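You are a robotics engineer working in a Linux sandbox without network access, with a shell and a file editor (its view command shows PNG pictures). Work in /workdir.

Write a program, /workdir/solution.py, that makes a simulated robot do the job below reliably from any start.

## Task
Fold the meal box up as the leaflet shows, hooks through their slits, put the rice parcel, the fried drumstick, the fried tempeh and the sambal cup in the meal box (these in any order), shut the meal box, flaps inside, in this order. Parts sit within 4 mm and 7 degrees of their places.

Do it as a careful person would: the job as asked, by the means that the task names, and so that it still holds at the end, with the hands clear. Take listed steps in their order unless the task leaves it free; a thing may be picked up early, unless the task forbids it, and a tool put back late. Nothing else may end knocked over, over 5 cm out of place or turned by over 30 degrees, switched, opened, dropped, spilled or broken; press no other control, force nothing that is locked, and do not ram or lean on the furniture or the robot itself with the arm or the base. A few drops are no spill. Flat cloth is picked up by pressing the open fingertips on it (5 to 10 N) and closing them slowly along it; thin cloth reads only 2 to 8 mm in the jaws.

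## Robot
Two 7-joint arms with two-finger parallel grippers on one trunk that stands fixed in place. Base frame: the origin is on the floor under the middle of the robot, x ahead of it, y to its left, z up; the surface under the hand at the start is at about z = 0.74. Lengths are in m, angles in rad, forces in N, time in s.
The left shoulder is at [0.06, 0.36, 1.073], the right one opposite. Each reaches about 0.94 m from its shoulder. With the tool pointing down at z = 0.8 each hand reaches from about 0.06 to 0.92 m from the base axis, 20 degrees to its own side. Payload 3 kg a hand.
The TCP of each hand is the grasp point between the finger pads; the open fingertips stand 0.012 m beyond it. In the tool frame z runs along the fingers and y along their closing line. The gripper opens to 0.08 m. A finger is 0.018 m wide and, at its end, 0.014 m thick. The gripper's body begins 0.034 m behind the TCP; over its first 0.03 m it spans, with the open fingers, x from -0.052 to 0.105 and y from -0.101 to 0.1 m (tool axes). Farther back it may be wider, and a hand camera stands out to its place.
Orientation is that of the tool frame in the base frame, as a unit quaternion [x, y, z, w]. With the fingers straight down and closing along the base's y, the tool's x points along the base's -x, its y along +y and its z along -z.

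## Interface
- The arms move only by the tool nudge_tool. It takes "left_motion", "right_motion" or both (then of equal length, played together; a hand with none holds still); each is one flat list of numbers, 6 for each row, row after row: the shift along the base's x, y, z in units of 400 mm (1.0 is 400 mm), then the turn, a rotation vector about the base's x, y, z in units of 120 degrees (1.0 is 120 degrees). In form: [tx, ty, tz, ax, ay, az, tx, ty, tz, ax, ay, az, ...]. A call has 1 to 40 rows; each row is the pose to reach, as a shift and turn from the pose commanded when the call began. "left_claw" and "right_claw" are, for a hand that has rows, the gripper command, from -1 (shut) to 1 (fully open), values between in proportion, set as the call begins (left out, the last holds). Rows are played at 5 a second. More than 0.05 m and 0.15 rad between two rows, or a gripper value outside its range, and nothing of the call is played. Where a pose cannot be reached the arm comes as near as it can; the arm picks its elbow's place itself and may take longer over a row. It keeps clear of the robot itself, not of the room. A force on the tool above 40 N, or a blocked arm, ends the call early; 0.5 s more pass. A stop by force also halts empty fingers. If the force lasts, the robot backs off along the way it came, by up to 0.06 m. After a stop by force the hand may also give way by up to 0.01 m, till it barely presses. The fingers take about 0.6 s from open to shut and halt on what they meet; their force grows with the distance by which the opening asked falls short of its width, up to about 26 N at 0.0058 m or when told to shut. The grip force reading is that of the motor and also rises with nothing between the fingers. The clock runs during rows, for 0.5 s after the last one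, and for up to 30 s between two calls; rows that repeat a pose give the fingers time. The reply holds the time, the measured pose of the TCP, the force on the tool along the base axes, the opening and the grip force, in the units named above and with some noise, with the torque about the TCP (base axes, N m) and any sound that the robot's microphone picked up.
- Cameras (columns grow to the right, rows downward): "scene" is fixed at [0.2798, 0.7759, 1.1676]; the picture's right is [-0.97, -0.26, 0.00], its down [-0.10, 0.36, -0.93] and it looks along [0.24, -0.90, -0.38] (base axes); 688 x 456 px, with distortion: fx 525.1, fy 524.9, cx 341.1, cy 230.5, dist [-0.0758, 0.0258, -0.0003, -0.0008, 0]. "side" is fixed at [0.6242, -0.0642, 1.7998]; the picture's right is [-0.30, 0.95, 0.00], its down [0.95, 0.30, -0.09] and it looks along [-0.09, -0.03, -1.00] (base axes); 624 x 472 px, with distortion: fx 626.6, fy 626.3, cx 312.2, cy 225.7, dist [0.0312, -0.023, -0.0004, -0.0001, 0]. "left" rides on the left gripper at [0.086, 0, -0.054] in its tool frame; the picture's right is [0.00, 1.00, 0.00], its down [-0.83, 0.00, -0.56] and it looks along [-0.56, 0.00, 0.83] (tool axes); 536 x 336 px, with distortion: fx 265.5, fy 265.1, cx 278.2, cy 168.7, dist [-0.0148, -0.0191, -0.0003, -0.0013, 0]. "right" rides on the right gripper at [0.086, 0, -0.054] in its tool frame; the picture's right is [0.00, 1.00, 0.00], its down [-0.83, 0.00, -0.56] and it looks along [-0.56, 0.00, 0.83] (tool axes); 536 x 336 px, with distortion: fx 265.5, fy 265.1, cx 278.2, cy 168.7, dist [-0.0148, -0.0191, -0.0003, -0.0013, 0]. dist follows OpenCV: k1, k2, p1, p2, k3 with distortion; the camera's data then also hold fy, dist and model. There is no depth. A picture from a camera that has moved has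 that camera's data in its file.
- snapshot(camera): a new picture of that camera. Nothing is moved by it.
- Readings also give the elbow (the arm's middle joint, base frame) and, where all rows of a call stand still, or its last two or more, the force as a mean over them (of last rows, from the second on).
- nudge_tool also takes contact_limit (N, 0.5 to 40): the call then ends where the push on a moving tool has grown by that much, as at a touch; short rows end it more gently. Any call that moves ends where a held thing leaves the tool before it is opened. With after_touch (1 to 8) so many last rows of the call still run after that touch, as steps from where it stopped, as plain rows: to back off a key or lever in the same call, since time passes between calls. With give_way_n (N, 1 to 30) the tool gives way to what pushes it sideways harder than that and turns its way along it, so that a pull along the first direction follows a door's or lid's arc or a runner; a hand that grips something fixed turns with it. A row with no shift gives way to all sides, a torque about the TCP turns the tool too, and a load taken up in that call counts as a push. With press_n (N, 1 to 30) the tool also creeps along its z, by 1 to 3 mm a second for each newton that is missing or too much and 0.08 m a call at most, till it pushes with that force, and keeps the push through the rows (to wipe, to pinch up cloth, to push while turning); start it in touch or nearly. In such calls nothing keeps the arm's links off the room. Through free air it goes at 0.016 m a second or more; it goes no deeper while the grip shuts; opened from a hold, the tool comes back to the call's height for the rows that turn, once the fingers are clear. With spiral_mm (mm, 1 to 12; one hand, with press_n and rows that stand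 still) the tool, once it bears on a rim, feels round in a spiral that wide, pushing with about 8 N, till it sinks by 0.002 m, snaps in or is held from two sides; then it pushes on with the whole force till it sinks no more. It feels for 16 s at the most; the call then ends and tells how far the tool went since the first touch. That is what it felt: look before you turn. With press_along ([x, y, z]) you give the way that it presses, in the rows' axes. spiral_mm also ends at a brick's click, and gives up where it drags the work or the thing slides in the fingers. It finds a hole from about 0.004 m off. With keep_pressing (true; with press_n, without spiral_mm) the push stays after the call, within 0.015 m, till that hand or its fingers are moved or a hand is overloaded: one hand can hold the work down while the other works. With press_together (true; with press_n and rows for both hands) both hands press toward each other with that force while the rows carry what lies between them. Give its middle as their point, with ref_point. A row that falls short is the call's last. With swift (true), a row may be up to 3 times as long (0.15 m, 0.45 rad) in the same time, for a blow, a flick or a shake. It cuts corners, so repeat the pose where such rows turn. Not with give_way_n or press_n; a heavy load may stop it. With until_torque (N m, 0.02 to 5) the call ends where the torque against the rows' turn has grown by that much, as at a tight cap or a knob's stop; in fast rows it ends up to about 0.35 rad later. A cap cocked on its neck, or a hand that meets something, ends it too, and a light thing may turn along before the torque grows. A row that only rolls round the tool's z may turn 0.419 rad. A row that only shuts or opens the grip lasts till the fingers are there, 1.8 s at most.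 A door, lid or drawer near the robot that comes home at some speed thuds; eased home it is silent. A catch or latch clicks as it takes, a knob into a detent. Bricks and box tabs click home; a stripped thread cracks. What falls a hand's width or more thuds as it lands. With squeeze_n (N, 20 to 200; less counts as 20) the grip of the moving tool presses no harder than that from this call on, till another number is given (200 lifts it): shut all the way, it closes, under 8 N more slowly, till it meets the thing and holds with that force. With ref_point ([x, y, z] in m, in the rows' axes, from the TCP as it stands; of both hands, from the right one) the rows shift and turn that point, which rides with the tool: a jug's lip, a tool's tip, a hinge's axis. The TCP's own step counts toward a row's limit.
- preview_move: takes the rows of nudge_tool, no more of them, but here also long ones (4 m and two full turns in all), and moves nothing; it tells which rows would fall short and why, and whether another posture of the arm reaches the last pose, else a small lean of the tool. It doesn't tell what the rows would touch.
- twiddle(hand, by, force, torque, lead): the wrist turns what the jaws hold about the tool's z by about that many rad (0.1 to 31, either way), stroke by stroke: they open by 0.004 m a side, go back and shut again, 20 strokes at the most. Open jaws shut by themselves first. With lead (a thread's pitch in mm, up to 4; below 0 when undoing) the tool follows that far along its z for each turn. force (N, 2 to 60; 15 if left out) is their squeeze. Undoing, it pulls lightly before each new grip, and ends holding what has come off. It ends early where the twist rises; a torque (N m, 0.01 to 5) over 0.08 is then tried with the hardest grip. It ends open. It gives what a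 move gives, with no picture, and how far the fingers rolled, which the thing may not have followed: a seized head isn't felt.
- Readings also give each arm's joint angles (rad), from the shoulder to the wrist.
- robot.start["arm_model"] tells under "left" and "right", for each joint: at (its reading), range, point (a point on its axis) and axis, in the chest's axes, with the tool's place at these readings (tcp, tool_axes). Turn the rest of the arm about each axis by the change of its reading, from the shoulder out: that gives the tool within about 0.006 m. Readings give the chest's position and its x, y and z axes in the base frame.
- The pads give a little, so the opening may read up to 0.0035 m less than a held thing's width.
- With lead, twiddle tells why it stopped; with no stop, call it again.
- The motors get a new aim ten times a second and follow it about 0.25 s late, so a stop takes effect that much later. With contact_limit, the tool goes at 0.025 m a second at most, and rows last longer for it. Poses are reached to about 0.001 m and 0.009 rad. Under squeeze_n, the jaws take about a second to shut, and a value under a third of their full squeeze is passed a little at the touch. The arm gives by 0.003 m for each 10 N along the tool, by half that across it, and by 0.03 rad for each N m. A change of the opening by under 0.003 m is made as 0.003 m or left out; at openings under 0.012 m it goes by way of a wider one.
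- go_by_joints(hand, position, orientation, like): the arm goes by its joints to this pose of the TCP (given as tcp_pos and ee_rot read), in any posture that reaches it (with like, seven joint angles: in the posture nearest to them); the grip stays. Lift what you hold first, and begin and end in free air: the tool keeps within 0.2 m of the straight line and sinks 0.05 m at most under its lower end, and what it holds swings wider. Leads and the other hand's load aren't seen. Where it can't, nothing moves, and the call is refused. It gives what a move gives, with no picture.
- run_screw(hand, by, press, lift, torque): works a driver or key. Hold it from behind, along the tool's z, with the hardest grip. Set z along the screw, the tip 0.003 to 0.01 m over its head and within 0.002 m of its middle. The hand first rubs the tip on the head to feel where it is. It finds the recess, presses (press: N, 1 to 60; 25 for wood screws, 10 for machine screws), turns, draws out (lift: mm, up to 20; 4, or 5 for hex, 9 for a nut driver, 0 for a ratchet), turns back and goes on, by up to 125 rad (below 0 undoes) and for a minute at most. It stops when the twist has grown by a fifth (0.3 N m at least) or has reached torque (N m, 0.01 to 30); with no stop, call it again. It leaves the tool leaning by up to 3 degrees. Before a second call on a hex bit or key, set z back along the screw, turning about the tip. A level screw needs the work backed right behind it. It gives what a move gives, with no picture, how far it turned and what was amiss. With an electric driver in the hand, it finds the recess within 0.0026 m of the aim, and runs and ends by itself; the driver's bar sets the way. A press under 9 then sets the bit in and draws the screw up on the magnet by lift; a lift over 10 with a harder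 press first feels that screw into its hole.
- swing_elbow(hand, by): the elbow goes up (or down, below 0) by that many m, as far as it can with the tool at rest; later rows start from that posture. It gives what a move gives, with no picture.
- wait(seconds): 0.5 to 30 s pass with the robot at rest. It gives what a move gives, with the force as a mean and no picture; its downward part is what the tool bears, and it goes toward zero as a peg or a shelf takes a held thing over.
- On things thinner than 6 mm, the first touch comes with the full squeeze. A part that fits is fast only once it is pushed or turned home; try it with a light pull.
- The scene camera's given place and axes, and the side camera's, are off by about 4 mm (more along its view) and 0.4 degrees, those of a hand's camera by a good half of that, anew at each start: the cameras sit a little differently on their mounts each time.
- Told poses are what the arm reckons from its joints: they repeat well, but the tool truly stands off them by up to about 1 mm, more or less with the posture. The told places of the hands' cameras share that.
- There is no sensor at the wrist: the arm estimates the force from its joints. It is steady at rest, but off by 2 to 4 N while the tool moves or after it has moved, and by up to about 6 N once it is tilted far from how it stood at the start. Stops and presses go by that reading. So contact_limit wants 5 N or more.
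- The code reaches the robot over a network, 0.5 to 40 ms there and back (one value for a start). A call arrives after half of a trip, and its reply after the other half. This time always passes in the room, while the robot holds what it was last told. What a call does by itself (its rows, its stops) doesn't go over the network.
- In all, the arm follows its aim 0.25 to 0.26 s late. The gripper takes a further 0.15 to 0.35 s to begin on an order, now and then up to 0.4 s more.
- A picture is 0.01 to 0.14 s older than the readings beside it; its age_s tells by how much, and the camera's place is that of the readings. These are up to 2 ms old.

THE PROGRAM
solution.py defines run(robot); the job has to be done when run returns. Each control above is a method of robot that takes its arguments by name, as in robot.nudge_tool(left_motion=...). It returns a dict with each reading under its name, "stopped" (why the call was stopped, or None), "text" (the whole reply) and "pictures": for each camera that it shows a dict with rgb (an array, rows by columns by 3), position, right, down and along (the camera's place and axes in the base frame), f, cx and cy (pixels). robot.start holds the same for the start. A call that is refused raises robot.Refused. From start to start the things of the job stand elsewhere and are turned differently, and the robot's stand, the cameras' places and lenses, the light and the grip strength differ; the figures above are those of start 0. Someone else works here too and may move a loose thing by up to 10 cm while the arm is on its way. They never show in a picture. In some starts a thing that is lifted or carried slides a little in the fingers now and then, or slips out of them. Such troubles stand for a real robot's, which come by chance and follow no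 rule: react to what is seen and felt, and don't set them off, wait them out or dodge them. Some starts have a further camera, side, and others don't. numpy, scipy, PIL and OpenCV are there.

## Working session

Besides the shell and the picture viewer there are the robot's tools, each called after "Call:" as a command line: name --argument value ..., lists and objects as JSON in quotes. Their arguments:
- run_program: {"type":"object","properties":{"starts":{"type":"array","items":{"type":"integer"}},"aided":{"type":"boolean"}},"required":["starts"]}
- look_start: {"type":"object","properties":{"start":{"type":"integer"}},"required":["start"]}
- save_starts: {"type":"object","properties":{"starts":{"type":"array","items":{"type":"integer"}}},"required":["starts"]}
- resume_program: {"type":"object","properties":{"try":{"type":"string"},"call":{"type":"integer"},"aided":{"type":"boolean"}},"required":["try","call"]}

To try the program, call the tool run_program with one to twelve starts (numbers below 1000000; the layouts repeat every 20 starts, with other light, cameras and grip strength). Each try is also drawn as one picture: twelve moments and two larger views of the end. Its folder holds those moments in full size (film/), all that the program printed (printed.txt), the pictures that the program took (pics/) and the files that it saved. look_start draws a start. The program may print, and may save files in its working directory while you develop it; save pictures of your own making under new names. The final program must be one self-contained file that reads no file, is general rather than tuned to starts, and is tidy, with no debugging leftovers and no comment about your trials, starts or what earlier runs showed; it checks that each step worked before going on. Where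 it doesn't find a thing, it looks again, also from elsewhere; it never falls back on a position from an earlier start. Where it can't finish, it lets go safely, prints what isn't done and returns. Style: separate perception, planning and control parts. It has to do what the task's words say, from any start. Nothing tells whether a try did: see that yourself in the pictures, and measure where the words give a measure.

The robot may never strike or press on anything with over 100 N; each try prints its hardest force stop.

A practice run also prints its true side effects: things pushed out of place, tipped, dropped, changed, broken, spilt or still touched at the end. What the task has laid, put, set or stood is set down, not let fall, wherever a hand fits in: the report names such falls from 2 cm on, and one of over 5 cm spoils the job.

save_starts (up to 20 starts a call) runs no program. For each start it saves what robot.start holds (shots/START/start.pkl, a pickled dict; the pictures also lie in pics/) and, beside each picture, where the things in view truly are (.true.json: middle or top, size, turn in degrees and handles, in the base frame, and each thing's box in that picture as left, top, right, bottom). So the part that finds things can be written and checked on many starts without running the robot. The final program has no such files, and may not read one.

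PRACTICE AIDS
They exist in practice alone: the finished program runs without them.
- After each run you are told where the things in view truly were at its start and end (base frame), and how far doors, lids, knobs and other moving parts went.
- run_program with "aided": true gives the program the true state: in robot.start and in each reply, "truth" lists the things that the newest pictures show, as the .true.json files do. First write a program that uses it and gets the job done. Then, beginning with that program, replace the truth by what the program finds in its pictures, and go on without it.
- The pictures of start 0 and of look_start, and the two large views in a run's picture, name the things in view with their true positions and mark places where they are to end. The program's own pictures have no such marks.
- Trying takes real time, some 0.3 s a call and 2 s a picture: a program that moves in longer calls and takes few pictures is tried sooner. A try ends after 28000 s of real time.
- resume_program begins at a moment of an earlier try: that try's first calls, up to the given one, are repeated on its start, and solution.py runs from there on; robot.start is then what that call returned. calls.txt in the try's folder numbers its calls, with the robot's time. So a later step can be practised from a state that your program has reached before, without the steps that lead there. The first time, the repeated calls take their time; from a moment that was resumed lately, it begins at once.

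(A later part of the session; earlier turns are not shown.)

```bash
cd /workdir; cat dev/job.py
```

```text
# ======================================================================================
# The job: a row of tasks, each of which is checked and, if need be, tried again.
# ======================================================================================

class Bench:
    """The arms and the hands' cameras, and what they have shown of the table and the box."""

    def __init__(self, robot):
        self.robot, self.arms = robot, Arms(robot)
        self.mounts = {hand: Pose() for hand in HANDS}
        self.table = None
        self.box = Box(flat_pose(600, 0, TABLE, 0), dict.fromkeys(PANELS, 0))
        self.doubts = {}
        self.holder = None

    def side_of(self, hand):
        return hand if self.box.frame.yaw > 0 else -hand

    def nearer_hand(self):
        return LEFT if self.box.frame.p[1] > 0 else RIGHT

    def is_at(self, place, distance, angle):
        offset = place.inverse() @ self.box.frame
        return np.linalg.norm(offset.p) < distance and abs(offset.yaw) < angle

    def believe(self, box):
        self.box, self.arms.frame = box, box.frame

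    def expect(self, angles):
        self.believe(self.box.folded(angles))

    def view(self, hand):
        name = HANDS[hand]
        if not self.arms.still:
            self.arms.wait(0.5)
        reply = self.robot.snapshot(camera=name)
        parts = [self.arms.measured(each).apply(part)
                 for each in HANDS for part in hand_blocks(self.arms.gap(each), whole=each != hand)]
        trace_view(self, hand, reply, parts)  #DEV
        return View(hand, reply["pictures"][name], self.mounts, parts, self.arms.offsets[hand])

    def look(self, *hands, within=np.inf, **search):
        """See where the box is, and settle the doubts about its creases."""
        views, before = [self.view(hand) for hand in hands], self.box.frame
        box = locate_box(views, self.box, self.doubts, **search)
        trace_look(self, views, box, self.doubts)  #DEV
        if not box:
            raise Setback("the box is not to be seen")
        self.believe(box)
        self.doubts = {}
        if not self.is_at(before, within, within):
            raise Setback("the box has moved")
        return views

    def over(self, hand, pose, height=110):
        """Waypoints that take a hand up, across and down to pose."""
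        return [self.arms.aim(hand).lifted_to(height), pose.lifted_to(height), pose.at(150)]

    def send_off(self, goals, height, gaps=None):
        if self.holder and self.holder[0] in goals:
            self.holder = None
        self.arms.move({hand: [self.arms.aim(hand).lifted_to(height), goal] for hand, goal in goals.items()}, gaps)
        for hand in goals:
            self.settle(hand)

    def settle(self, hand, wide=False):
        self.arms.settle(hand, elbow_spread(hand, self.box.frame, wide))

    def withdraw(self, *hands):
        """Take hands to where they see the box from their own sides."""
        height = 200 if self.box.angles["wall", BACK] < 20 else 260
        self.send_off({hand: lookout(self.side_of(hand), height) for hand in hands}, height - 90)

    def inspect(self, *hands):
        self.withdraw(*hands)
        if len(hands) == 2:
            self.doubts |= {tab: (35, 90) for tab in TABS if self.box.angles[tab] > 72}
        self.look(*hands)

    def go_high(self, *hands, vantage=VANTAGES[0]):
        """Take hands to where they overlook the whole table."""
        self.send_off({hand: self.arms.frame.inverse() @ survey_pose(hand, vantage) for hand in hands}, 260)

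    def survey(self):
        """Search the whole table for the box, from one vantage after another."""
        for vantage in VANTAGES:
            with suppress(Setback):
                self.go_high(*HANDS, vantage=vantage)
                self.arms.move({hand: [] for hand in HANDS}, dict.fromkeys(HANDS, 80))
                return self.look(*HANDS, reach=320, swing=180)
        raise Setback("the box is nowhere to be seen")

    def let_go(self):
        """Loosen any grip, and draw each hand out along its fingers and up."""
        self.holder = None
        for hand in 2 * list(HANDS):
            with suppress(Setback):
                if self.arms.pose(hand).p[2] < 220:
                    self.arms.go(hand, gap=max(20, self.arms.gap(hand) + 6))
                    out = self.arms.pose(hand) @ Pose((0, 0, -50), speed=80)
                    self.arms.go(hand, out, out.lifted_to(260))

    def recover(self):
        """After a setback: untangle the arms, and see afresh where the box is and how it stands."""
        for hand in HANDS:
            with suppress(Setback):
                self.arms.go_by_joints(hand, survey_pose(hand, VANTAGES[0]), EASY_POSTURE)
        doubts = self.doubts
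        if self.box.angles["wall", BACK] > 75:
            doubts = self.doubts = {"lid": (-30, 50), "tuck": (-30, 60)} | doubts
        self.survey()
        if doubts:
            self.doubts = doubts
            self.inspect(*HANDS)


class Task:
    """One thing to be achieved: what it is, what to do for it, and how to tell that it is done."""

    def __init__(self, aim, act, is_done, tries=6):
        self.aim, self.act, self.is_done, self.tries = aim, act, is_done, tries

    def achieve(self, bench):
        shaken = False
        for attempt in range(self.tries + 1):
            try:
                if shaken:
                    bench.recover()
                    shaken = False
                if self.is_done():
                    return True
                if attempt < self.tries:
                    trace_task(self, bench, attempt)  #DEV
                    self.act()
            except Setback as setback:
                print(f"Setback in trying to {self.aim}: {setback}")
                log('SETBACK', setback)  #DEV
                bench.let_go()
                shaken = True
        return False


class Stage:
    """A part of the job."""

    def __init__(self, bench):
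        self.bench, self.arms = bench, bench.arms

    def angle(self, name):
        return self.bench.box.angles[name]

    def folding(self, aim, name, least, act, *arguments):
        return Task(aim, partial(act, *arguments), lambda: self.angle(name) > least)

    def hooking(self, aim, act):
        return Task(aim, act, lambda: not self.open_corners(), 10)

    def open_corners(self):
        return [tab[1:] for tab in TABS if self.angle(tab) < 72]

    def squeeze_corner(self):
        """On the upright box: press a tab home while the other hand presses on the tab opposite."""
        side, end = self.open_corners()[0]
        opposite = self.bench.side_of(-side)

        def on_tab(hand, deeper):
            return upright_tab_pose(self.bench.side_of(hand), end, deeper)

        def both(deeper, speed):
            self.arms.move({hand: [on_tab(hand, deeper).at(speed)] for hand in HANDS})

        self.bench.inspect(*HANDS)
        self.bench.doubts = dict.fromkeys(TABS, (35, 90))
        self.arms.move({hand: self.bench.over(hand, on_tab(hand, -42)) for hand in HANDS}, dict.fromkeys(HANDS, 20))
        self.arms.go(opposite, on_tab(opposite, -1).at(40))
        both(0, 30)
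        st(self.arms, 'squeeze 0', 1, -1)  #DEV
        both(4, 10)
        st(self.arms, 'squeeze 4', 1, -1)  #DEV
        both(-42, 60)
        st(self.arms, 'off')  #DEV
        self.bench.expect({("tab", side, end): 90, ("tab", -side, end): 90})
        self.bench.inspect(*HANDS)


class Folder(Stage):
    """Folds the flat blank up into an open box."""

    def __init__(self, bench):
        super().__init__(bench)
        self.place = None
        self.calibrated = False
        self.squared = {}
        self.rise = dict.fromkeys(HANDS, 0.5)

    def tasks(self):
        yield Task("find the blank and the table's edge", self.find_blank, lambda: self.place)
        yield Task("slide the blank to the table's edge", self.slide, lambda: self.bench.is_at(self.place, 9, 4), 9)
        yield Task("calibrate the cameras", self.calibrate, lambda: self.calibrated)
        for hand, word in HANDS.items():
            yield self.folding(f"fold up the {word} wall", ("side", hand), 86, self.fold_side, hand)
        for hand, word in reversed(HANDS.items()):
            for end, which in ENDS.items():
                yield self.folding(f"fold the {which} {word} hook", ("hook", hand, end), 70, self.fold_hook, hand, end)
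            yield self.folding(f"crease the {word} wing", ("wing", hand), 20, self.crease_wing, hand)
            yield self.folding(f"bend the back {word} tab", ("tab", hand, BACK), 45, self.bend_back_tab, hand)
        yield self.hooking("hook in the four corners", self.lock_corner)
        for hand, word in HANDS.items():
            yield Task(f"square the {word} wall", partial(self.square_wall, hand), partial(self.squared.get, hand))
        yield Task("turn the box round", partial(turn_box, self.bench), partial(is_turned, self.bench))

    def find_blank(self):
        views = self.bench.survey()
        self.bench.believe(fit_box(views, self.bench.box.folded({"lid": 0}), mounts=self.bench.mounts))
        table = Table(views)
        if table.edge:
            self.bench.table, self.place = table, folding_place(table)
            log('goal', table.edge, self.place.p)  #DEV

    def slide(self):
        """Press on the blank with the open fingers and take it along, slowly, lest it chatter."""
        hand, press, path = plan_slide(self.bench.table, self.bench.box, self.place)
        if len(path) < 2:
            raise Setback("the blank is out of reach")
        self.arms.go(hand, press.shifted(z=150), gap=80)
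        self.bench.look(hand, within=15)
        self.arms.go(hand, press.shifted(z=14).at(150), press.at(12))
        self.arms.go(hand, *[(self.arms.frame.inverse() @ place @ press).at(11) for place in path[1:]])
        self.bench.believe(Box(path[-1], self.bench.box.angles))
        self.bench.go_high(hand)
        self.bench.look(*HANDS)

    def calibrate(self):
        """From how the blank appears, find how each camera sits on its hand and how the arms' reckonings differ."""
        seen = {}
        for hand in HANDS:
            views = []
            for pose in calibration_poses(hand):
                self.arms.go(hand, pose)
                views.append(self.bench.view(hand))
            self.bench.send_off({hand: lookout(hand, out=300)}, 200)
            seen[hand] = calibrate_camera(views, self.bench.box, self.bench.mounts)
            trace_look(self.bench, views, seen[hand], None)  #DEV
        if not all(seen.values()) or np.linalg.norm(seen[LEFT].frame.p - seen[RIGHT].frame.p) > 6:
            raise Setback("the views of the blank do not agree")
        for hand in HANDS:
            self.arms.correct(hand, (seen[-hand].frame.p - seen[hand].frame.p) / 2)
        self.calibrated = True

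    def hold(self, hand, y, wide=False):
        """Pin the blank to the table with the open fingers of one hand."""
        if not self.bench.is_at(self.place, 30, 12):
            self.bench.go_high(*HANDS)
            self.slide()
        if self.bench.holder == (hand, y, wide):
            return
        self.bench.withdraw(-hand)
        pose = holding_pose(hand, y)
        self.arms.go(hand, *self.bench.over(hand, pose.lifted_to(85), 85), gap=80)
        self.bench.settle(hand, wide)
        self.arms.go(hand, pose.shifted(z=14).at(150), pose.at(10))
        self.bench.holder = hand, y, wide
        self.bench.look(-hand, within=10)

    def feel_card(self, hand, crease, inset=5):
        """Touch the card near its edge, to learn how much higher the table is than the arm reckons."""
        out = crease.length - inset
        self.arms.go(hand, *self.bench.over(hand, crease.edge(out, 5), 40), crease.edge(out, 0).at(8), gap=0)
        self.rise[hand] = self.arms.pose(hand).p[2] - crease.edge(out, CARD).p[2]
        self.arms.go(hand, crease.edge(out, 3.5).at(30), crease.edge(crease.length + 4, 3.5).at(50))

    def catch_edge(self, hand, crease):
        """Press the fingers against a panel's cut edge; returns how far from the crease they met it, if they did."""
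        start, end = crease.length + 4, crease.length - 4
        up = aim = self.rise[hand] + 0.4
        for _ in range(5):
            self.arms.go(hand, crease.edge(start, up + 2).at(100), crease.edge(start, up).at(5),
                         crease.edge(start - 3, aim).at(8), crease.edge(end, aim).at(8))
            offset = self.arms.pose(hand).p - crease.edge(0, up).p
            met = offset @ crease.frame.R[:, 0]
            st(self.arms, f'caught up {up:.1f} aim {aim:.1f} du {met - crease.length:.1f}', hand)  #DEV
            if offset[2] > 0.45:
                aim -= min(offset[2], 0.8)
            elif met < end + 2:
                end = met - 3.5
            else:
                return met
        return None

    def prise(self, hand, crease, angle, relief=0):
        """Lift a flat panel by friction on its cut edge, and ease the push by relief once it is on its way.

        At steep angles the fingers lean with the panel, so as not to bend a hook on its edge open.
        """
        met = self.catch_edge(hand, crease)
        if not met:
            raise Setback("the fingers do not catch the edge of the card")
        arc = [(met - 3.5 + relief * min(a / 28, 1), a) for a in steps(0, angle, 7)[1:]]
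        up = self.rise[hand] + 0.4
        self.arms.go(hand, *[crease.edge(r * cos(a), r * sin(a) + up, max(a - 42, 0)).at(25) for r, a in arc])
        st(self.arms, 'prised', hand)  #DEV

    def loosen_wall(self, hand, crease):
        """Bend a wall up so that it springs back to where a finger fits under it."""
        self.feel_card(hand, crease)
        self.prise(hand, crease, 42)
        if np.linalg.norm(self.arms.pose(hand).p - self.arms.aim(hand).p) < 1.3:
            raise Setback("the wall slipped off the fingers")
        self.arms.go(hand, crease.edge(64, 36).at(100))

    def fold_side(self, hand):
        """Fold a side wall almost flat onto the floor, so that it springs back to upright."""
        name = "side", hand
        crease = Crease(name, 0)
        self.hold(-hand, 40)
        self.bench.doubts = {name: (0, 120)}
        if self.angle(name) < 12:
            self.loosen_wall(hand, crease)
        else:
            self.arms.go(hand, crease.edge(64, 36), gap=0)
        onward = [crease.on_face(46, a).at(100) for a in (105, 120, 135, 150, 160, 164, 167, 168)]
        self.arms.go(hand, *crease.sweep(90), *onward)
        st(self.arms, 'top', hand)  #DEV
        self.arms.wait(0.6)
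        self.arms.go(hand, *[crease.on_face(46, a).at(100) for a in (150, 130, 110, 90, 75)], crease.edge(14, 75))
        self.bench.expect({name: 91})
        self.bench.inspect(hand)

    def fold_hook(self, hand, end):
        """Roll a hook right over onto its tab, so that it springs back to square."""
        name = "hook", hand, end
        crease = Crease(name, 76 * end, 18)
        self.hold(-hand, 0, wide=True)
< truncated lines 334-520 >
...ench.table.edge) & ~cells_near(self.bench.box.frame.p, 100)
        for x, y in VANTAGES:
            self.bench.go_high(*HANDS, vantage=(x + 85, y))
            ratings = {}
            for view in self.bench.look(*HANDS):
                ratings |= FoodFinder(view, food).find(around_box & cells_near((60, 360 * view.hand), 800))
            if ratings:
                return best_rated(ratings)
        raise Setback(f"the {food.name} is nowhere to be seen")

    def approach(self, food):
        """Come down over a food, looking again on the way; returns the hand and its grip in the base frame."""
        pose = self.search(food)
        hand = LEFT if pose.p[1] > self.bench.box.frame.p[1] else RIGHT
        self.bench.send_off({-hand: lookout(self.bench.side_of(-hand), out=225)}, 260)
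        grip, height, travel = plan_grip(hand, food, pose, self.bench.box), 150, 230
        for _ in range(8):
            hover = self.arms.frame.inverse() @ grip.shifted(z=height)
            self.arms.go(hand, *self.bench.over(hand, hover, travel), gap=80)
            if height > 100:
                self.bench.settle(hand)
            view = self.bench.view(hand)
            pose = best_rated(FoodFinder(view, food).find(cells_near(pose.p, 140)))
            if not pose:
                break
            before, grip = grip, plan_grip(hand, food, pose, self.bench.box)
            still = np.linalg.norm(grip.p - before.p) < height / 10
            if still and height < 100:
                return hand, grip
            fallen = still and food is CUP and self.rightings_left and find_fallen_cup(view, pose)
            if fallen:
                self.right_cup(hand, *fallen)
                return self.approach(food)
            height, travel = (60, 0) if still else (150, 150)
        raise Setback(f"the {food.name} is not where it was seen")

    def right_cup(self, hand, shape, pose):
        """Roll a fallen cup from its lid onto its side or from that onto its foot, after taking it from the box."""
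        self.rightings_left -= 1
        log('FALLEN', shape is UPTURNED_CUP, pose.p, round(pose.yaw), TR.get(CUP.name, {}).get('tilt'))  #DEV
        grip, into_frame = plan_grip(hand, shape, pose, self.bench.box), self.arms.frame.inverse()
        self.arms.go(hand, into_frame @ grip.shifted(z=170))
        if np.linalg.norm(pose.p - self.bench.box.frame.p) < 220:
            self.grasp(hand, shape, grip)
            return self.put_back(hand, shape, self.first_grips.get(hand, grip))
        level, rolled = (into_frame @ righting_pose(hand, grip, pitch) for pitch in (0, 52))
        self.grasp(hand, shape, Pose(grip.p + (0, 0, 2), hand_axes(grip.yaw, 20)))
        self.arms.go(hand, self.arms.aim(hand).shifted(z=15), level.shifted(z=10), rolled.shifted(z=10), carrying=True)
        self.arms.go(hand, rolled.at(25), contact_limit=7)
        st(self.arms, f'rolled {self.arms.pose(hand).p - rolled.p}', hand)  #DEV
        self.arms.go(hand, gap=CUP.width + 22)
        self.arms.go(hand, rolled.shifted(z=50).at(100), level.shifted(z=100))

    def holds(self, hand, asked):
        return self.arms.gap(hand) > asked + 0.6

    def grasp(self, hand, food, grip):
        """Close gently on a food; returns the opening that was asked for, which the food keeps the fingers from."""
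        grip = self.arms.frame.inverse() @ grip
        self.arms.go(hand, grip.shifted(z=50), grip.shifted(z=26).at(100), gap=food.width + 22)
        self.arms.go(hand, grip.at(25), contact_limit=7)
        if self.arms.pose(hand).p[2] > grip.p[2] + 3:
            raise Setback("the fingers have come down on something")
        for asked in food.width - vec(4.5, 7.5, 10.5):
            self.arms.go(hand, gap=asked)
            log('grasp', asked, self.arms.gap(hand), self.arms.read(hand, 'grasp_force'))  #DEV
            if self.holds(hand, asked + 0.6):
                return asked
        raise Setback(f"the fingers have missed the {food.name}")

    def put_in(self, hand, food, asked):
        held = food_grip(food).inverse()
        spot = Packing(food, self.packed).spot(held)
        ahead = spot.shifted(y=-18, z=78)
        beside = ahead.shifted(230 * self.bench.side_of(hand) - ahead.p[0])
        self.arms.go(hand, self.arms.aim(hand).shifted(z=40).at(100), beside, ahead, carrying=True)
        self.bench.look(-hand, within=20)
        log('spot', spot.p, round(spot.yaw + 90), 'held', ferr(food, self.arms.measured(hand) @ held))  #DEV
        self.arms.go(hand, ahead, spot.shifted(z=66).at(80), carrying=True)
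        self.arms.go(hand, spot.at(25), contact_limit=7, carrying=True)
        st(self.arms, f'down {self.arms.pose(hand).p[2] - spot.p[2]:.1f} gap {self.arms.gap(hand):.1f}', hand)  #DEV
        if not self.holds(hand, asked):
            raise Setback("it has slipped out")
        if self.arms.pose(hand).p[2] > spot.p[2] + 14:
            raise Setback("something is in its way")
        self.arms.go(hand, gap=food.width + 5)
        self.packed[food] = spot @ held
        self.arms.go(hand, spot.shifted(z=60).at(80))

    def over_lid(self, hand, pose):
        return [self.arms.aim(hand).shifted(y=-15).lifted_to(240), pose.lifted_to(240), pose.at(150)]

    def put_back(self, hand, food, grip):
        grip = self.arms.frame.inverse() @ grip
        self.arms.go(hand, *self.over_lid(hand, grip.shifted(z=15)))
        self.arms.go(hand, grip.at(25), contact_limit=7)
        self.arms.go(hand, gap=food.width + 15)

    def shove(self, hand, food, azimuth):
        """Push a food aside with the shut fingers, to make room for the next."""
        way = Packing(food, self.packed).shove(self.packed[food], azimuth)
        log('shove', azimuth, way and [p.p[:2] for p in way])  #DEV
        if not way:
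            return
        start, touch, end = way
        past_lid = self.arms.aim(hand).shifted(y=-35), start.shifted(0, -18, 80)
        self.arms.go(hand, *past_lid, start.shifted(z=57).at(80), gap=0)
        self.arms.go(hand, start.shifted(z=22).at(80))
        self.arms.go(hand, start.at(25), end.at(20), contact_limit=7)
        st(self.arms, 'shoved', hand)  #DEV
        direction = vec(cos(azimuth), sin(azimuth), 0)
        reached = self.arms.aim(hand)
        self.packed[food] = self.packed[food].shifted(*direction * max((reached.p - touch.p) @ direction, 0))
        clear = reached.shifted(*-3 * direction)
        self.arms.go(hand, clear, clear.shifted(z=57).at(80))
        self.take_stock(hand, food)

    def take_stock(self, hand, newest):
        """Look into the box from above, to see what lies where."""
        pose = Pose((0, 10, 185), hand_axes(-90, -12))
        self.arms.go(hand, *self.over_lid(hand, pose), gap=80)
        view, _ = self.bench.look(hand, -hand)
        frame = self.bench.box.frame
        cells = frame.inverse().apply(np.stack(np.broadcast_arrays(MAP_X[:, None], MAP_Y, TABLE), axis=-1))
        inside = (np.abs(cells[..., 0]) < 76) & (np.abs(cells[..., 1]) < 46)
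        for food in {**self.packed, newest: None}:
            if food in self.packed:
                likely = cells_near(frame.apply(self.packed[food].p), 20)
            else:
                likely = ~np.any([cells_near(frame.apply(each.p), 35) for each in self.packed.values()], axis=0)
            seen = best_rated(FoodFinder(view, food).find(inside & likely))
            if seen:
                self.packed[food] = frame.inverse() @ seen
            if seen and food is CUP and find_fallen_cup(view, seen):
                print("The sambal cup has fallen over in the box, where there is no room to stand it up.")
        trace_stock(self)  #DEV


class Closer(Stage):
    """Shuts the lid with its three flaps inside."""

    def tasks(self):
        yield from self.preparations()
        yield Task("shut the lid with its flaps inside", self.shut, self.is_shut, 8)

    def preparations(self):
        yield self.hooking("hook in any corner that has come loose", self.squeeze_corner)
        for hand, word in HANDS.items():
            yield self.folding(f"fold in the {word} wing", ("wing", -hand), 70, self.fold_wing, hand)
        yield self.folding("crease the tuck flap", "tuck", 22, self.crease_tuck_flap)
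        yield self.folding("bend the lid forward", "lid", 25, self.bend_lid)

    def lid(self):
        """How far the lid leans forward of upright."""
        return self.angle(("wall", BACK)) + self.angle("lid") - 90

    def are_in(self, *flaps):
        return all(self.angle(flap) > 70 for flap in flaps)

    def is_shut(self):
        return self.lid() > 87.5 and self.are_in("tuck", *WINGS) and not self.open_corners()

    def inspect_flaps(self):
        """Look from higher up than usual, as the fingers would hide the top of the upright lid."""
        self.bench.send_off({hand: lookout(-hand, 340) for hand in HANDS}, 170)
        self.bench.look(*HANDS)

    def take_lid(self, hand):
        """Pinch the tuck flap and hold the lid upright by it."""
        if not is_turned(self.bench) and self.lid() < 10:
            turn_box(self.bench)
        self.bench.doubts = {"lid": (-10, 20)}
        self.bench.inspect(*HANDS)
        way = [tuck_grip_pose(-hand, lid, self.angle("tuck")).at(100) for lid in steps(self.lid(), 0, 8)]
        self.arms.go(hand, way[0] @ Pose((0, 0, -50)), way[0], gap=30)
        self.arms.pinch(hand)
        self.bench.doubts = {"lid": (-10, 30), "tuck": (-10, 60)}
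        self.arms.go(hand, *way)

    def fold_wing(self, hand):
        """Pinch a wing almost flat against the lid, so that it springs back to just past square."""
        way = [wing_pose(-hand, *stage) for stage in
               ((-45, 4), (-22, 4), (-16, 4), (-11, 10), (-4, 13), (2, 13.5), (12, 13.5), (17, 10))]
        self.take_lid(-hand)
        self.bench.doubts[("wing", -hand)] = 20, 100
        self.arms.go(hand, way[0], gap=0)
        self.arms.go(hand, way[1].at(25), gap=16)
        st(self.arms, 'by wing', hand, -hand)  #DEV
        self.arms.go(hand, *[pose.at(20) for pose in way[2:-1]])
        st(self.arms, f'slot {self.arms.gap(hand):.1f}', hand, -hand)  #DEV
        self.arms.go(hand, *3 * [way[-1].at(15)], gap=0)
        st(self.arms, f'hem {self.arms.gap(hand):.1f} {self.arms.read(hand, "grasp_force")}', hand, -hand)  #DEV
        self.arms.go(hand, gap=56)
        st(self.arms, 'open', hand, -hand)  #DEV
        self.arms.go(hand, way[0].at(100))
        self.arms.go(-hand, gap=30)
        self.arms.go(-hand, self.arms.aim(-hand).shifted(z=50))
        self.bench.expect({("wing", -hand): 93})
        self.inspect_flaps()

    def crease_tuck_flap(self):
        """Pinch the flap and roll it forward, with the farther hand, whose wrist has more room for that."""
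        hand = -self.bench.nearer_hand()
        self.take_lid(hand)
        self.arms.go(hand, *[tuck_grip_pose(-hand, 0, a) for a in steps(self.angle("tuck"), 90, 8)])
        st(self.arms, 'rolled', hand)  #DEV
        self.arms.go(hand, *[tuck_grip_pose(-hand, 0, a) for a in steps(82, 40, 8)])
        self.arms.go(hand, gap=30)
        self.arms.go(hand, self.arms.aim(hand) @ Pose((0, 0, -45)), lookout(-hand))
        self.bench.expect({"tuck": 35})
        self.inspect_flaps()

    def push_lid(self, last, dwell=0):
        """Push the lid down to the last angle with the shut fingers, and let it spring back."""
        way = [lid_push_pose(-LEFT, lid).at(70 if lid < 70 else 15) for lid in steps(self.lid() - 6, last, 7)]
        self.bench.withdraw(*HANDS)
        self.bench.doubts = {"lid": (0, last - 15), "tuck": (15, last - 5)}
        self.arms.go(LEFT, way[0].lifted_to(240), *way, gap=0)
        st(self.arms, 'lid bent', LEFT)  #DEV
        if dwell:
            self.arms.wait(dwell)
            st(self.arms, 'dwelt', LEFT)  #DEV
        back = [lid_push_pose(-LEFT, lid).at(100) for lid in steps(last, last - 44, 7)]
        self.arms.go(LEFT, *back, back[-1].shifted(z=65), lookout(-LEFT))

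    def bend_lid(self):
        """Crease the lid so far forward that a hand fits in behind the box."""
        self.push_lid(66)
        self.bench.expect({"lid": 32})
        self.bench.inspect(*HANDS)

    def ease_tuck_flap(self):
        """Lever the flap open over the front wall, as one that has set square has no spring to hold the lid."""
        self.push_lid(92, dwell=1)
        self.bench.expect({"tuck": 55})
        self.bench.inspect(*HANDS)

    def shut(self):
        """Take up the shutting from wherever the lid and its flaps stand."""
        hand = -self.bench.nearer_hand()
        for task in self.preparations():
            if not task.is_done():
                return task.act()
        if self.lid() < 72 and self.angle("tuck") > 75:
            return self.ease_tuck_flap()
        self.bench.doubts = {"lid": (20, 95), "tuck": (-20, 45)}
        if self.lid() < 78 or not self.are_in("tuck"):
            self.tuck_in(hand)
        else:
            self.steer(hand, 73, self.bench.over(hand, tucking_pose(-hand, 73, self.lid() - 8, -68, 64), 165))
        self.steer(hand, 73, [tucking_pose(-hand, 73, lid, -68, 60).at(10) for lid in (85, 88, 90.5)])
        self.bench.expect(dict.fromkeys(("lid", "tuck"), 90))
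        self.bench.inspect(*HANDS)

    def steer(self, hand, gap, way):
        self.arms.go(hand, *way, gap=gap)
        st(self.arms, f'tuck {self.arms.gap(hand):.1f}', hand)  #DEV
        if np.linalg.norm(self.arms.pose(hand).p - self.arms.aim(hand).p) > 7:
            raise Setback("a flap has jammed")

    def tuck_in(self, hand):
        """The front finger steers the flap in as the rear one lowers the lid; the other hand backs the box."""
        behind = backing_pose(hand, 14)
        round_box = [behind.shifted(190 * hand, 0, 130), behind.shifted(150 * hand, 0, 40)]
        arc = [tucking_pose(-hand, 56, *stage).at(30) for stage in plan_tuck(self.angle("tuck"))]
        way = [arc[0].shifted(*lid_point(lid, 0, 98, 0) - lid_point(62, 0, 98, 0)).at(70)
               for lid in steps(min(self.lid(), 62) - 10, 62, 7)]
        self.bench.settle(-hand, wide=True)
        self.steer(hand, 56, self.bench.over(hand, way[0], 225) + way)
        self.arms.go(-hand, *round_box, behind, backing_pose(hand, 0.5).at(30), gap=80)
        st(self.arms, 'backed', -hand)  #DEV
        self.steer(hand, 56, arc)
        for gap, stages in LOWERING.items():
            self.steer(hand, gap, [tucking_pose(-hand, gap, *stage).at(25) for stage in stages])
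        self.arms.go(-hand, behind.at(60), *reversed(round_box))


def run(robot):
    bench = Bench(robot)
    tasks = [task for stage in (Folder, Packer, Closer) for task in stage(bench).tasks()]
    tasks = trace_start(bench, tasks)  #DEV
    while tasks and tasks[0].achieve(bench):
        tasks.pop(0)
    if tasks:
        bench.let_go()
        print("Not done:", "; ".join(task.aim for task in tasks))
    else:
        print("The meal box is folded, filled and shut.")
    trace_end(bench)  #DEV
```

```bash
cd /workdir; sed -n 330,522p dev/job.py
```

```text
        """Roll a hook right over onto its tab, so that it springs back to square."""
        name = "hook", hand, end
        crease = Crease(name, 76 * end, 18)
        self.hold(-hand, 0, wide=True)
        self.bench.doubts = {name: (0, 50)}
        if self.angle(name) < 25:
            self.feel_card(hand, crease)
        else:
            self.arms.go(hand, *self.bench.over(hand, crease.edge(16, 4), 40), gap=0)
        shift = (self.catch_edge(hand, crease) or crease.length) - crease.length
        rise = self.rise[hand]
        way = [crease.edge(8 * cos(a) + shift, 8 * sin(a) + rise).at(10) for a in (15, 30, 45, 60)]
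        way += [crease.edge(8 * cos(a) + shift, 8 * sin(a) + rise + 1, 18 * (180 - a) / 120).at(12)
                for a in (75, 90, 105, 120, 135, 150, 160, 168, 176)]
        self.arms.go(hand, *way, way[-1], way[-1])
        st(self.arms, 'hook', hand)  #DEV
        self.arms.go(hand, crease.edge(-6, 25, 0).at(60))
        self.bench.expect({name: 90})
        self.bench.inspect(hand)

    def crease_wing(self, hand):
        """Start the fold of a wing of the lid, which hangs over the table's edge."""
        name = "wing", hand
        self.hold(-hand, 56, wide=True)
        crease = wing_crease(self.bench.table, self.bench.box.frame, hand)
        self.bench.doubts = {name: (0, 60)}
        self.arms.go(hand, *self.bench.over(hand, crease.edge(34, -10), 40), crease.edge(20.5, -10).at(12), gap=0)
        met = (self.arms.pose(hand).p - crease.edge(0, -10).p) @ crease.frame.R[:, 0]
        radius = met - 4.5
        st(self.arms, f'met {met:.1f}', hand)  #DEV
        self.arms.go(hand, *[crease.edge(radius * cos(a) + 2.3, radius * sin(a) - 10).at(12) for a in steps(0, 72, 8)])
        st(self.arms, 'top', hand)  #DEV
        self.arms.go(hand, crease.edge(32, 11).at(60))
        self.bench.expect({name: 34})
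        self.bench.inspect(hand)

    def bend_back_tab(self, hand):
        """Loosen the tab by its hook, then raise it by its corner, so as not to bend the hook open."""
        name = "tab", hand, BACK
        by_hook, crease = Crease(name, 88), Crease(name, 106)
        self.hold(-hand, 56, wide=True)
        self.bench.doubts = {name: (0, 75)}
        if self.angle(name) < 15:
            self.feel_card(hand, crease, 20)
            self.prise(hand, by_hook, 52, relief=1.8)
            self.arms.go(hand, by_hook.edge(46, 28).at(60))
            st(self.arms, 'loose', hand)  #DEV
        else:
            self.arms.go(hand, *self.bench.over(hand, crease.edge(46, 5), 40), gap=0)
        self.arms.go(hand, *crease.sweep(88), *[crease.on_face(30, a).at(60) for a in (100, 112, 120, 125)])
        st(self.arms, 'tab', hand)  #DEV
        self.arms.go(hand, *[crease.on_face(30, a) for a in (110, 90, 70, 55)], crease.edge(42, 42).at(100))
        self.bench.expect({name: 62})
        self.bench.inspect(hand)

    def lock_corner(self):
        """Bring a corner's tab round the side wall till its hook clicks through the slit."""
        hand, end = self.open_corners()[0]
        first = (-hand, end) in self.open_corners()
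        if self.angle(("wall", BACK)) > 75:
            self.squeeze_corner()
        elif end == FRONT:
            self.lock_front_corner(hand, first)
        else:
            self.lock_tipped_corner(self.bench.nearer_hand())

    def press_home(self, hand, end, way):
        """Push a tab well past the click of its hook, as a hook that has only just caught works loose."""
        self.arms.clicks = 0
        self.arms.go(hand, *way)
        st(self.arms, 'pressed', hand, -hand)  #DEV
        if self.arms.clicks:
            self.bench.expect({("wall", end): 90, ("tab", hand, end): 90})

    def lock_front_corner(self, hand, first):
        self.hold(-hand, 56)
        self.bench.doubts = {("wall", FRONT): (0, 95), ("tab", hand, FRONT): (0, 90)}
        slack = -1.6 if first else 3
        if first:
            self.arms.go(hand, Pose((120 * hand, -110, 130), hand_axes(90)))
            if self.angle(("wall", FRONT)) < 12:
                self.loosen_wall(hand, Crease(("wall", FRONT), 40 * hand, 0, 1))
            crease = Crease(("wall", FRONT), 87.3 * hand, -10, 1)
            self.arms.go(hand, crease.edge(62, 36).at(60), *crease.sweep(88), gap=60)
        else:
            self.arms.go(hand, *self.bench.over(hand, corner_pose(hand, 0, slack).shifted(y=-12)), gap=60)
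        approach = [corner_pose(hand, a, slack).at(40) for a in (0, 15, 30, 45, 60, 70, 78, 84, 90)]
        self.press_home(hand, FRONT, approach + [corner_pose(hand, 90, slack, 5).at(10)])
        self.arms.go(hand, approach[-1], approach[-1].shifted(15 * hand, -15).at(50))
        st(self.arms, 'off')  #DEV
        self.bench.inspect(*HANDS)

    def tip(self, hand, last):
        """Roll the gripped box on from where it is, and ease it down on the table."""
        first = min(range(92), key=lambda a: np.linalg.norm(tipping_pose(hand, a).R - self.arms.aim(hand).R))
        self.arms.go(hand, *[tipping_pose(hand, a).at(60 if abs(last - a) > 5 else 12) for a in steps(first, last, 5)])

    def lock_tipped_corner(self, hand):
        """Roll the box onto its back wall with the other hand, and press the tab home while it lies so."""
        grip = tipping_pose(-hand, 0)
        self.bench.withdraw(*HANDS)
        self.bench.doubts = {("wall", BACK): (0, 95), ("tab", hand, BACK): (35, 90), "lid": (-5, 5)}
        self.bench.settle(-hand, wide=True)
        self.arms.go(-hand, grip.lifted_to(130), grip.shifted(z=35), grip.at(50), gap=30)
        self.arms.pinch(-hand)
        self.bench.believe(Box(tipping_place(self.bench.table, self.bench.box.frame), self.bench.box.angles))
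        for _ in range(3):
            if (hand, BACK) in self.open_corners():
                with suppress(Setback):
                    self.tip(-hand, 91)
                    st(self.arms, 'tipped', -hand)  #DEV
                    self.arms.go(hand, *self.bench.over(hand, tipped_tab_pose(hand, -35)), gap=80)
                    self.press_home(hand, BACK, [tipped_tab_pose(hand, 0).at(30), tipped_tab_pose(hand, 4).at(10)])
                self.arms.go(hand, self.arms.aim(hand).shifted(35 * hand).at(100), lookout(hand))
        self.tip(-hand, 0)
        self.arms.go(-hand, gap=20)
        self.arms.go(-hand, grip.shifted(y=-15, z=30).at(100), grip.shifted(-80 * hand, -15, 60), lookout(-hand))
        self.bench.inspect(*HANDS)

    def square_wall(self, hand):
        """Pinch a side wall and a tab together, as a wall that leans in leaves no room for the lid's wing."""
        grip = side_grip_pose(hand, -42)
        way = [grip.shifted(80 * hand, z=100), grip.shifted(z=30)]
        self.arms.go(hand, *way, grip.at(60), gap=20)
        self.arms.pinch(hand)
        self.arms.go(hand, gap=20)
        self.arms.go(hand, *reversed(way))
        self.bench.inspect(*HANDS)
        st(self.arms, 'squared ' + ' '.join(f"{k}={TR[k]['now']}" for k in ('RW', 'LW', 'FRT', 'FLT', 'BRT', 'BLT') if k in TR))  #DEV
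        self.squared[hand] = not self.open_corners()
        if not self.squared[hand]:
            self.squeeze_corner()


def is_turned(bench):
    return bench.is_at(packing_place(bench.table, bench.box.frame), 35, 10)


def turn_box(bench):
    """Take the box by a side wall and set it with its lid away, so that the forearms need not pass over that."""
    arms, frame = bench.arms, bench.box.frame
    goal = packing_place(bench.table, frame)
    hand = bench.nearer_hand()
    swing = wrap(goal.yaw - frame.yaw - 90 * hand) + 90 * hand
    grip = side_grip_pose(bench.side_of(hand), -18)
    bench.go_high(-hand)
    arms.go(hand, grip.shifted(80 * bench.side_of(hand), -15, 100), grip.shifted(z=30), grip.at(80), gap=20)
    arms.pinch(hand)
    shift = frame.inverse().apply(goal.p)
    way = [flat_pose(*shift[:2] * t, 2, swing * t) @ grip for t in steps(0, 1, 8 / max(abs(swing), 40))]
    arms.go(hand, *way, way[-1].shifted(z=-2))
    bench.believe(Box(goal, bench.box.angles))
    arms.go(hand, gap=20)
    arms.go(hand, grip.shifted(z=30).at(100), grip.shifted(0, -20, 60), Pose((-200 * hand, -40, 160), grip.R))
    bench.inspect(*HANDS)


class Packer(Stage):
    """Puts the foods in the open box."""

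    def __init__(self, bench):
        super().__init__(bench)
        self.packed = {}
        self.first_grips = {}
        self.rightings_left = 6

    def tasks(self):
        for food in SPOTS:
            yield Task(f"put the {food.name} in the box", partial(self.pack, food), partial(self.packed.get, food))

    def pack(self, food):
        if not is_turned(self.bench):
            turn_box(self.bench)
        hand, grip = self.approach(food)
        self.first_grips.setdefault(hand, grip)
        asked = self.grasp(hand, food, grip)
        try:
            self.put_in(hand, food, asked)
        except Setback as setback:
            print(f"Setback in carrying the {food.name}: {setback}")
            log('SETBACK', setback)  #DEV
            if self.holds(hand, asked) and food not in self.packed:
                self.put_back(hand, food, grip)
        self.take_stock(hand, food)
        for each, azimuth in SHOVES:
            if each in self.packed and CUP not in self.packed:
                self.shove(hand, each, azimuth)

    def search(self, food):
        """Look over the table for a food, from far enough forward for the fingers not to hide the trays."""
        around_box = (MAP_X[:, None] > self.bench.table.edge) & ~cells_near(self.bench.box.frame.p, 100)
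        for x, y in VANTAGES:
            self.bench.go_high(*HANDS, vantage=(x + 85, y))
```

```bash
cd /workdir; cat dev/ctl.py; grep -n "def tipping_pose" -A14 dev/plan.py; grep -n "def tipping_place" -A14 dev/plan.py;  grep -n "def tipped_tab_pose" -A14 dev/plan.py; grep -n "def elbow_spread" -A10 dev/plan.py; cat dev/x17.py; ls runs/077_start299; cat runs/077_start299/joints.txt | tail -20
```

```text
# ======================================================================================
# Control
# ======================================================================================

class Setback(Exception):
    """A move was cut short, or a check showed that a step has not worked."""


class Arms:
    """Plays waypoints, given in a movable work frame, on both arms."""

    def __init__(self, robot):
        self.robot = robot
        self.frame = Pose((0, 0, TABLE))
        self.reading = robot.wait(seconds=0.5)
        self.offsets = {hand: np.zeros(3) for hand in HANDS}
        self.commanded = {hand: self.measured(hand) for hand in HANDS}
        self.clicks = 0
        self.still = True

    def read(self, hand, what):
        return np.array(self.reading[f"{HANDS[hand]}_{what}"], float)

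    def measured(self, hand):
        return Pose(1000 * self.read(hand, "tcp_pos") + self.offsets[hand],
                    Rotation.from_quat(self.read(hand, "ee_rot")).as_matrix())

    def correct(self, hand, by):
        """Take it from now on that a hand stands so far from where its arm reckons."""
        self.offsets[hand] += by
        self.commanded[hand] = self.commanded[hand].shifted(*by)

    def pose(self, hand):
        return self.frame.inverse() @ self.measured(hand)

    def aim(self, hand):
        return (self.frame.inverse() @ self.commanded[hand]).at(FAST)

    def gap(self, hand):
        return 1000 * float(self.read(hand, "finger_gap"))

    def wait(self, seconds):
        self.reading = self.robot.wait(seconds=float(np.clip(seconds, 0.5, 30)))
        self.still = True

    def go(self, hand, *way, gap=None, **options):
        self.move({hand: way}, {} if gap is None else {hand: gap}, **options)

    def pinch(self, hand):
        """Shut the fingers on a piece of card."""
        self.go(hand, gap=0)
        st(self, f'pinched {self.gap(hand):.2f}', hand)  #DEV
        if not 0.3 < self.gap(hand) < 6:
            raise Setback("the fingers have missed the card")

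    def move(self, ways, gaps=None, carrying=False, **options):
        """Move the hands together along their waypoints, with their openings set at the outset."""
        paths = {hand: interpolate(hand, self.commanded[hand], [self.frame @ pose for pose in way])
                 for hand, way in ways.items()}
        count = max(map(len, paths.values()))
        paths = {hand: path + path[-1:] * (count - len(path)) for hand, path in paths.items()}
        standing, done = dict(self.commanded), 0
        while done < count:
            stop = self.play({hand: path[done:done + 40] for hand, path in paths.items()}, gaps or {}, options)
            if not stop:
                done += 40
            elif "left the tool" not in stop and "contact_limit" in options:
                return
            elif "left the tool" in stop and not carrying:
                # Two open fingers on the card count as holding it, so that letting go of it stops the move.
                done += int(re.search(r"row (\d+)", stop)[1]) - 1
                paths = {hand: paths.get(hand, [standing[hand]] * count) for hand in HANDS}
            else:
                raise Setback(f"a move was {stop}")

    def play(self, paths, gaps, options):
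        """One call of the robot; returns why it was stopped, if it was."""
        call = dict(options)
        for hand, path in paths.items():
            origin, rows = self.commanded[hand], []
            for pose in path:
                rows += list((pose.p - origin.p) / 400)
                rows += list(Rotation.from_matrix(pose.R @ origin.R.T).as_rotvec() / np.radians(120))
            call[f"{HANDS[hand]}_motion"] = [float(value) for value in rows]
            if hand in gaps:
                call[f"{HANDS[hand]}_claw"] = float(np.clip(gaps[hand] / 40 - 1, -1, 1))
        try:
            self.reading = self.robot.nudge_tool(**call)
        except self.robot.Refused as refusal:
            raise Setback(f"a move was refused: {refusal}")
        self.still = False
        self.clicks += self.reading["text"].count("click")
        trace_text(self)  #DEV
        if self.reading["stopped"]:
            self.commanded = {hand: self.measured(hand) for hand in HANDS}
            return self.reading["stopped"]
        self.commanded.update({hand: path[-1] for hand, path in paths.items()})
        short = [hand for hand in paths if f"{HANDS[hand]} hand out of reach" in self.reading["text"]]
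        if short:
            log('SHORT', [(h, self.aim(h).p, self.pose(h).p, self.reading[HANDS[h] + '_joint angles']) for h in short])  #DEV
            self.commanded.update({hand: self.measured(hand) for hand in short})
            raise Setback("an arm fell short of its pose")

    def go_by_joints(self, hand, pose, like):
        """In free air: to a pose in the base frame, in the posture nearest to these joint angles."""
        try:
            self.reading = self.robot.go_by_joints(
                hand=HANDS[hand], position=((pose.p - self.offsets[hand]) / 1000).tolist(),
                orientation=Rotation.from_matrix(pose.R).as_quat().tolist(), like=like.tolist())
        except self.robot.Refused as refusal:
            raise Setback(f"a move was refused: {refusal}")
        self.still = False
        trace_text(self)  #DEV
        self.commanded[hand] = pose
        if self.reading["stopped"] or np.linalg.norm(self.measured(hand).p - pose.p) > 3:
            self.commanded = {each: self.measured(each) for each in HANDS}
            raise Setback("an arm fell short of its pose")

    def settle(self, hand, spread):
        """In free air: swing the elbow out or in, till the third joint leads the first by spread."""
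        for _ in range(3):
            joints = self.read(hand, "joint angles")
            lack = spread - (joints[2] - joints[0])
            if abs(lack) < 0.3:
                break
            self.go_by_joints(hand, self.commanded[hand], joints + 0.6 * lack * vec(-1, 0, 1, 0, 0, 0, 0))
200:def tipping_pose(hand, angle):
201-    """The grip on a side wall with the box rolled about the crease of its back wall."""
202-    axes = hand_axes(-90, 45)
203-    return PANELS["wall", BACK].fold(-angle) @ Pose(vec(87.5 * hand, -4, 46) - axes @ (0, 0, TIP), axes)
204-
205-
206-def tipped_tab_pose(hand, deeper):
207-    """One of the open fingers on a back tab while the box lies on its back wall."""
208-    return pushing((hand * (91 - deeper), 35, 30), outward(-hand), -22)
209-
210-
211-def upright_tab_pose(hand, end, deeper):
212-    """One of the fingers, 20 mm open, on a tab of the upright box, with the hand clear of the wing."""
213-    return pushing((hand * (91 - deeper), 19 * end, 42), outward(-hand), -31)
214-
118:def tipping_place(table, frame):
119-    """Far enough from the table's edge for the back wall to bear on the table."""
120-    return frame.shifted(max(table.edge + 115 - frame.p[0], 0))
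121-
122-
123-def packing_place(table, frame):
124-    """The lid is away from the robot, with room for a hand between it and the leaflet."""
125-    return flat_pose(table.edge + 100, frame.p[1], TABLE, -90)
126-
127-
128-def holding_pose(hand, y):
129-    """The open fingers pressed on the floor of the blank."""
130-    return Pose((55 * hand, y, TIP - 7), hand_axes(outward(hand), 4))
131-
132-
206:def tipped_tab_pose(hand, deeper):
207-    """One of the open fingers on a back tab while the box lies on its back wall."""
208-    return pushing((hand * (91 - deeper), 35, 30), outward(-hand), -22)
209-
210-
211-def upright_tab_pose(hand, end, deeper):
212-    """One of the fingers, 20 mm open, on a tab of the upright box, with the hand clear of the wing."""
213-    return pushing((hand * (91 - deeper), 19 * end, 42), outward(-hand), -31)
214-
215-
216-def side_grip_pose(side, y):
217-    """The jaws on a side wall of the upright box."""
218-    return Pose((88 * side, y, 59), hand_axes(-90))
219-
220-
52:def elbow_spread(hand, frame, wide=False):
53-    """The posture that keeps an arm's wrist out of the other's way, for a box at frame.
54-
55-    Wide suits an arm that holds the blank while the other works nearer to the robot.
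56-    """
57-    own_side = np.clip(hand * frame.p[1] / 150, 0, 1.1)
58-    return 0.9 + 0.9 * own_side if wide else 0.3 + 0.5 * own_side
59-
60-
61-def interpolate(hand, start, way):
62-    """Rows of allowed size through base-frame waypoints, turning the way round that the wrist can."""
def run(robot):
    B=Bench(robot); A=B.arms; h=RIGHT if A.gap(RIGHT)<10 else LEFT
    def show(tag):
        A.wait(0.5); TR.update(truth(robot.snapshot(camera='scene'))); TR.update(truth(A.reading)); b=TR['box']
        log(tag,HANDS[h],A.measured(h).p,'gap',A.gap(h),A.read(h,'grasp_force'),'F',A.read(h,'contact_force'),'box',b['centre'],b['yaw'],b['tilt'],[(k,TR[k]['now'],TR[k]['centre']) for k in('BW','RW','LW') if k in TR])
    show('tipped')
    A.go(h,A.aim(h).shifted(z=-12).at(8),contact_limit=5); show('down')
    A.go(h,A.aim(h).shifted(z=-12).at(8),contact_limit=5); show('down')
calls.txt
film
film.png
joints.txt
log.txt
looks.txt
pics
printed.txt
solution.py
tasks.txt
504.1 [0.744, 0.281, 0.075, 2.567, -2.019, 0.658, -0.384] [0.178, 0.243, 1.3539] [-0.284, 0.012, 0.614, 2.449, 0.265, 0.653, -1.475] [0.1421, -0.3338, 1.3879]
506.3 [0.744, 0.281, 0.077, 2.567, -2.019, 0.66, -0.382] [0.1789, 0.243, 1.3542] [-0.284, 0.012, 0.614, 2.449, 0.265, 0.653, -1.475] [0.1421, -0.3338, 1.3879]
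```

```bash
cd /workdir; cat runs/077_start299/log.txt | cut -c1-600; sed -n 268,300p runs/076_start299/calls.txt | cut -c1-260; cat runs/076_start299/printed.txt | cut -c1-300 | head
```

```text
tipped left [394.2  67.  821.7] gap 1.2 33.2 F [-15.4   2.2  33. ] box [0.449, -0.019, 0.796] 91.0 74 [('BW', 74.4, [0.404, -0.02, 0.741]), ('RW', 91.6, [0.419, 0.068, 0.804])]
   !! stopped in row 6 (left hand): the force on the tool changed by as much as was asked; the commanded pose now lies on the row's line, as far along as th
down left [397.6  68.3 807.8] gap 0.9 33.2 F [-4.6 -1.4  5. ] box [0.455, -0.018, 0.799] 90.0 90 [('BW', 90.3, [0.427, -0.018, 0.741]), ('RW', 91.4, [0.426, 0.069, 0.799])]
   !! stopped in row 3 (left hand): the force on the tool changed by as much as was asked; the commanded pose now lies on the row's line, as far along as th
down left [397.3  68.3 807.8] gap 0.9 32.3 F [-3.9 -0.6  3.3] box [0.455, -0.018, 0.799] 90.0 90 [('BW', 90.3, [0.426, -0.018, 0.741]), ('RW', 91.4, [0.426, 0.069, 0.799])]
268 480.1 s snapshot
269 481.6 s nudge_tool
270 482.7 s go_by_joints
271 483.7 s go_by_joints
272 484.8 s go_by_joints
273 486.1 s go_by_joints
274 487.3 s go_by_joints
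275 488.6 s go_by_joints
276 493.4 s nudge_tool
277 494.5 s nudge_tool
278 500.2 s nudge_tool
279 502.7 s nudge_tool
280 504.9 s nudge_tool
281 507.1 s nudge_tool
282 507.9 s nudge_tool
283 510.0 s nudge_tool
284 512.1 s nudge_tool
285 514.4 s nudge_tool
286 515.2 s nudge_tool
287 517.3 s nudge_tool
288 519.4 s nudge_tool
289 521.6 s nudge_tool
290 527.3 s nudge_tool
291 528.9 s nudge_tool
292 533.4 s nudge_tool
293 534.5 s nudge_tool
294 535.7 s go_by_joints
295 536.8 s go_by_joints
296 538.0 s go_by_joints
297 539.0 s wait
298 539.0 s snapshot
299 539.0 s snapshot
300 541.0 s nudge_tool
Setback in trying to hook in the four corners: the box is not to be seen
Setback in trying to hook in the four corners: the box is nowhere to be seen
Setback in trying to hook in the four corners: the box is nowhere to be seen
Setback in trying to hook in the four corners: the box is nowhere to be seen
Setback in trying to hook in the four corners: the box is nowhere to be seen
Setback in trying to hook in the four corners: the box is nowhere to be seen
Setback in trying to hook in the four corners: the box is nowhere to be seen
Setback in trying to hook in the four corners: the box is nowhere to be seen
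Not done: hook in the four corners; square the left wall; square the right wall; turn the box round; put the rice parcel in the box; put the fried tempeh in the box; put the fried drumstick in the box; put the sambal cup in the box; hook in any corner that has come loose; fold in the left wing; fold
```

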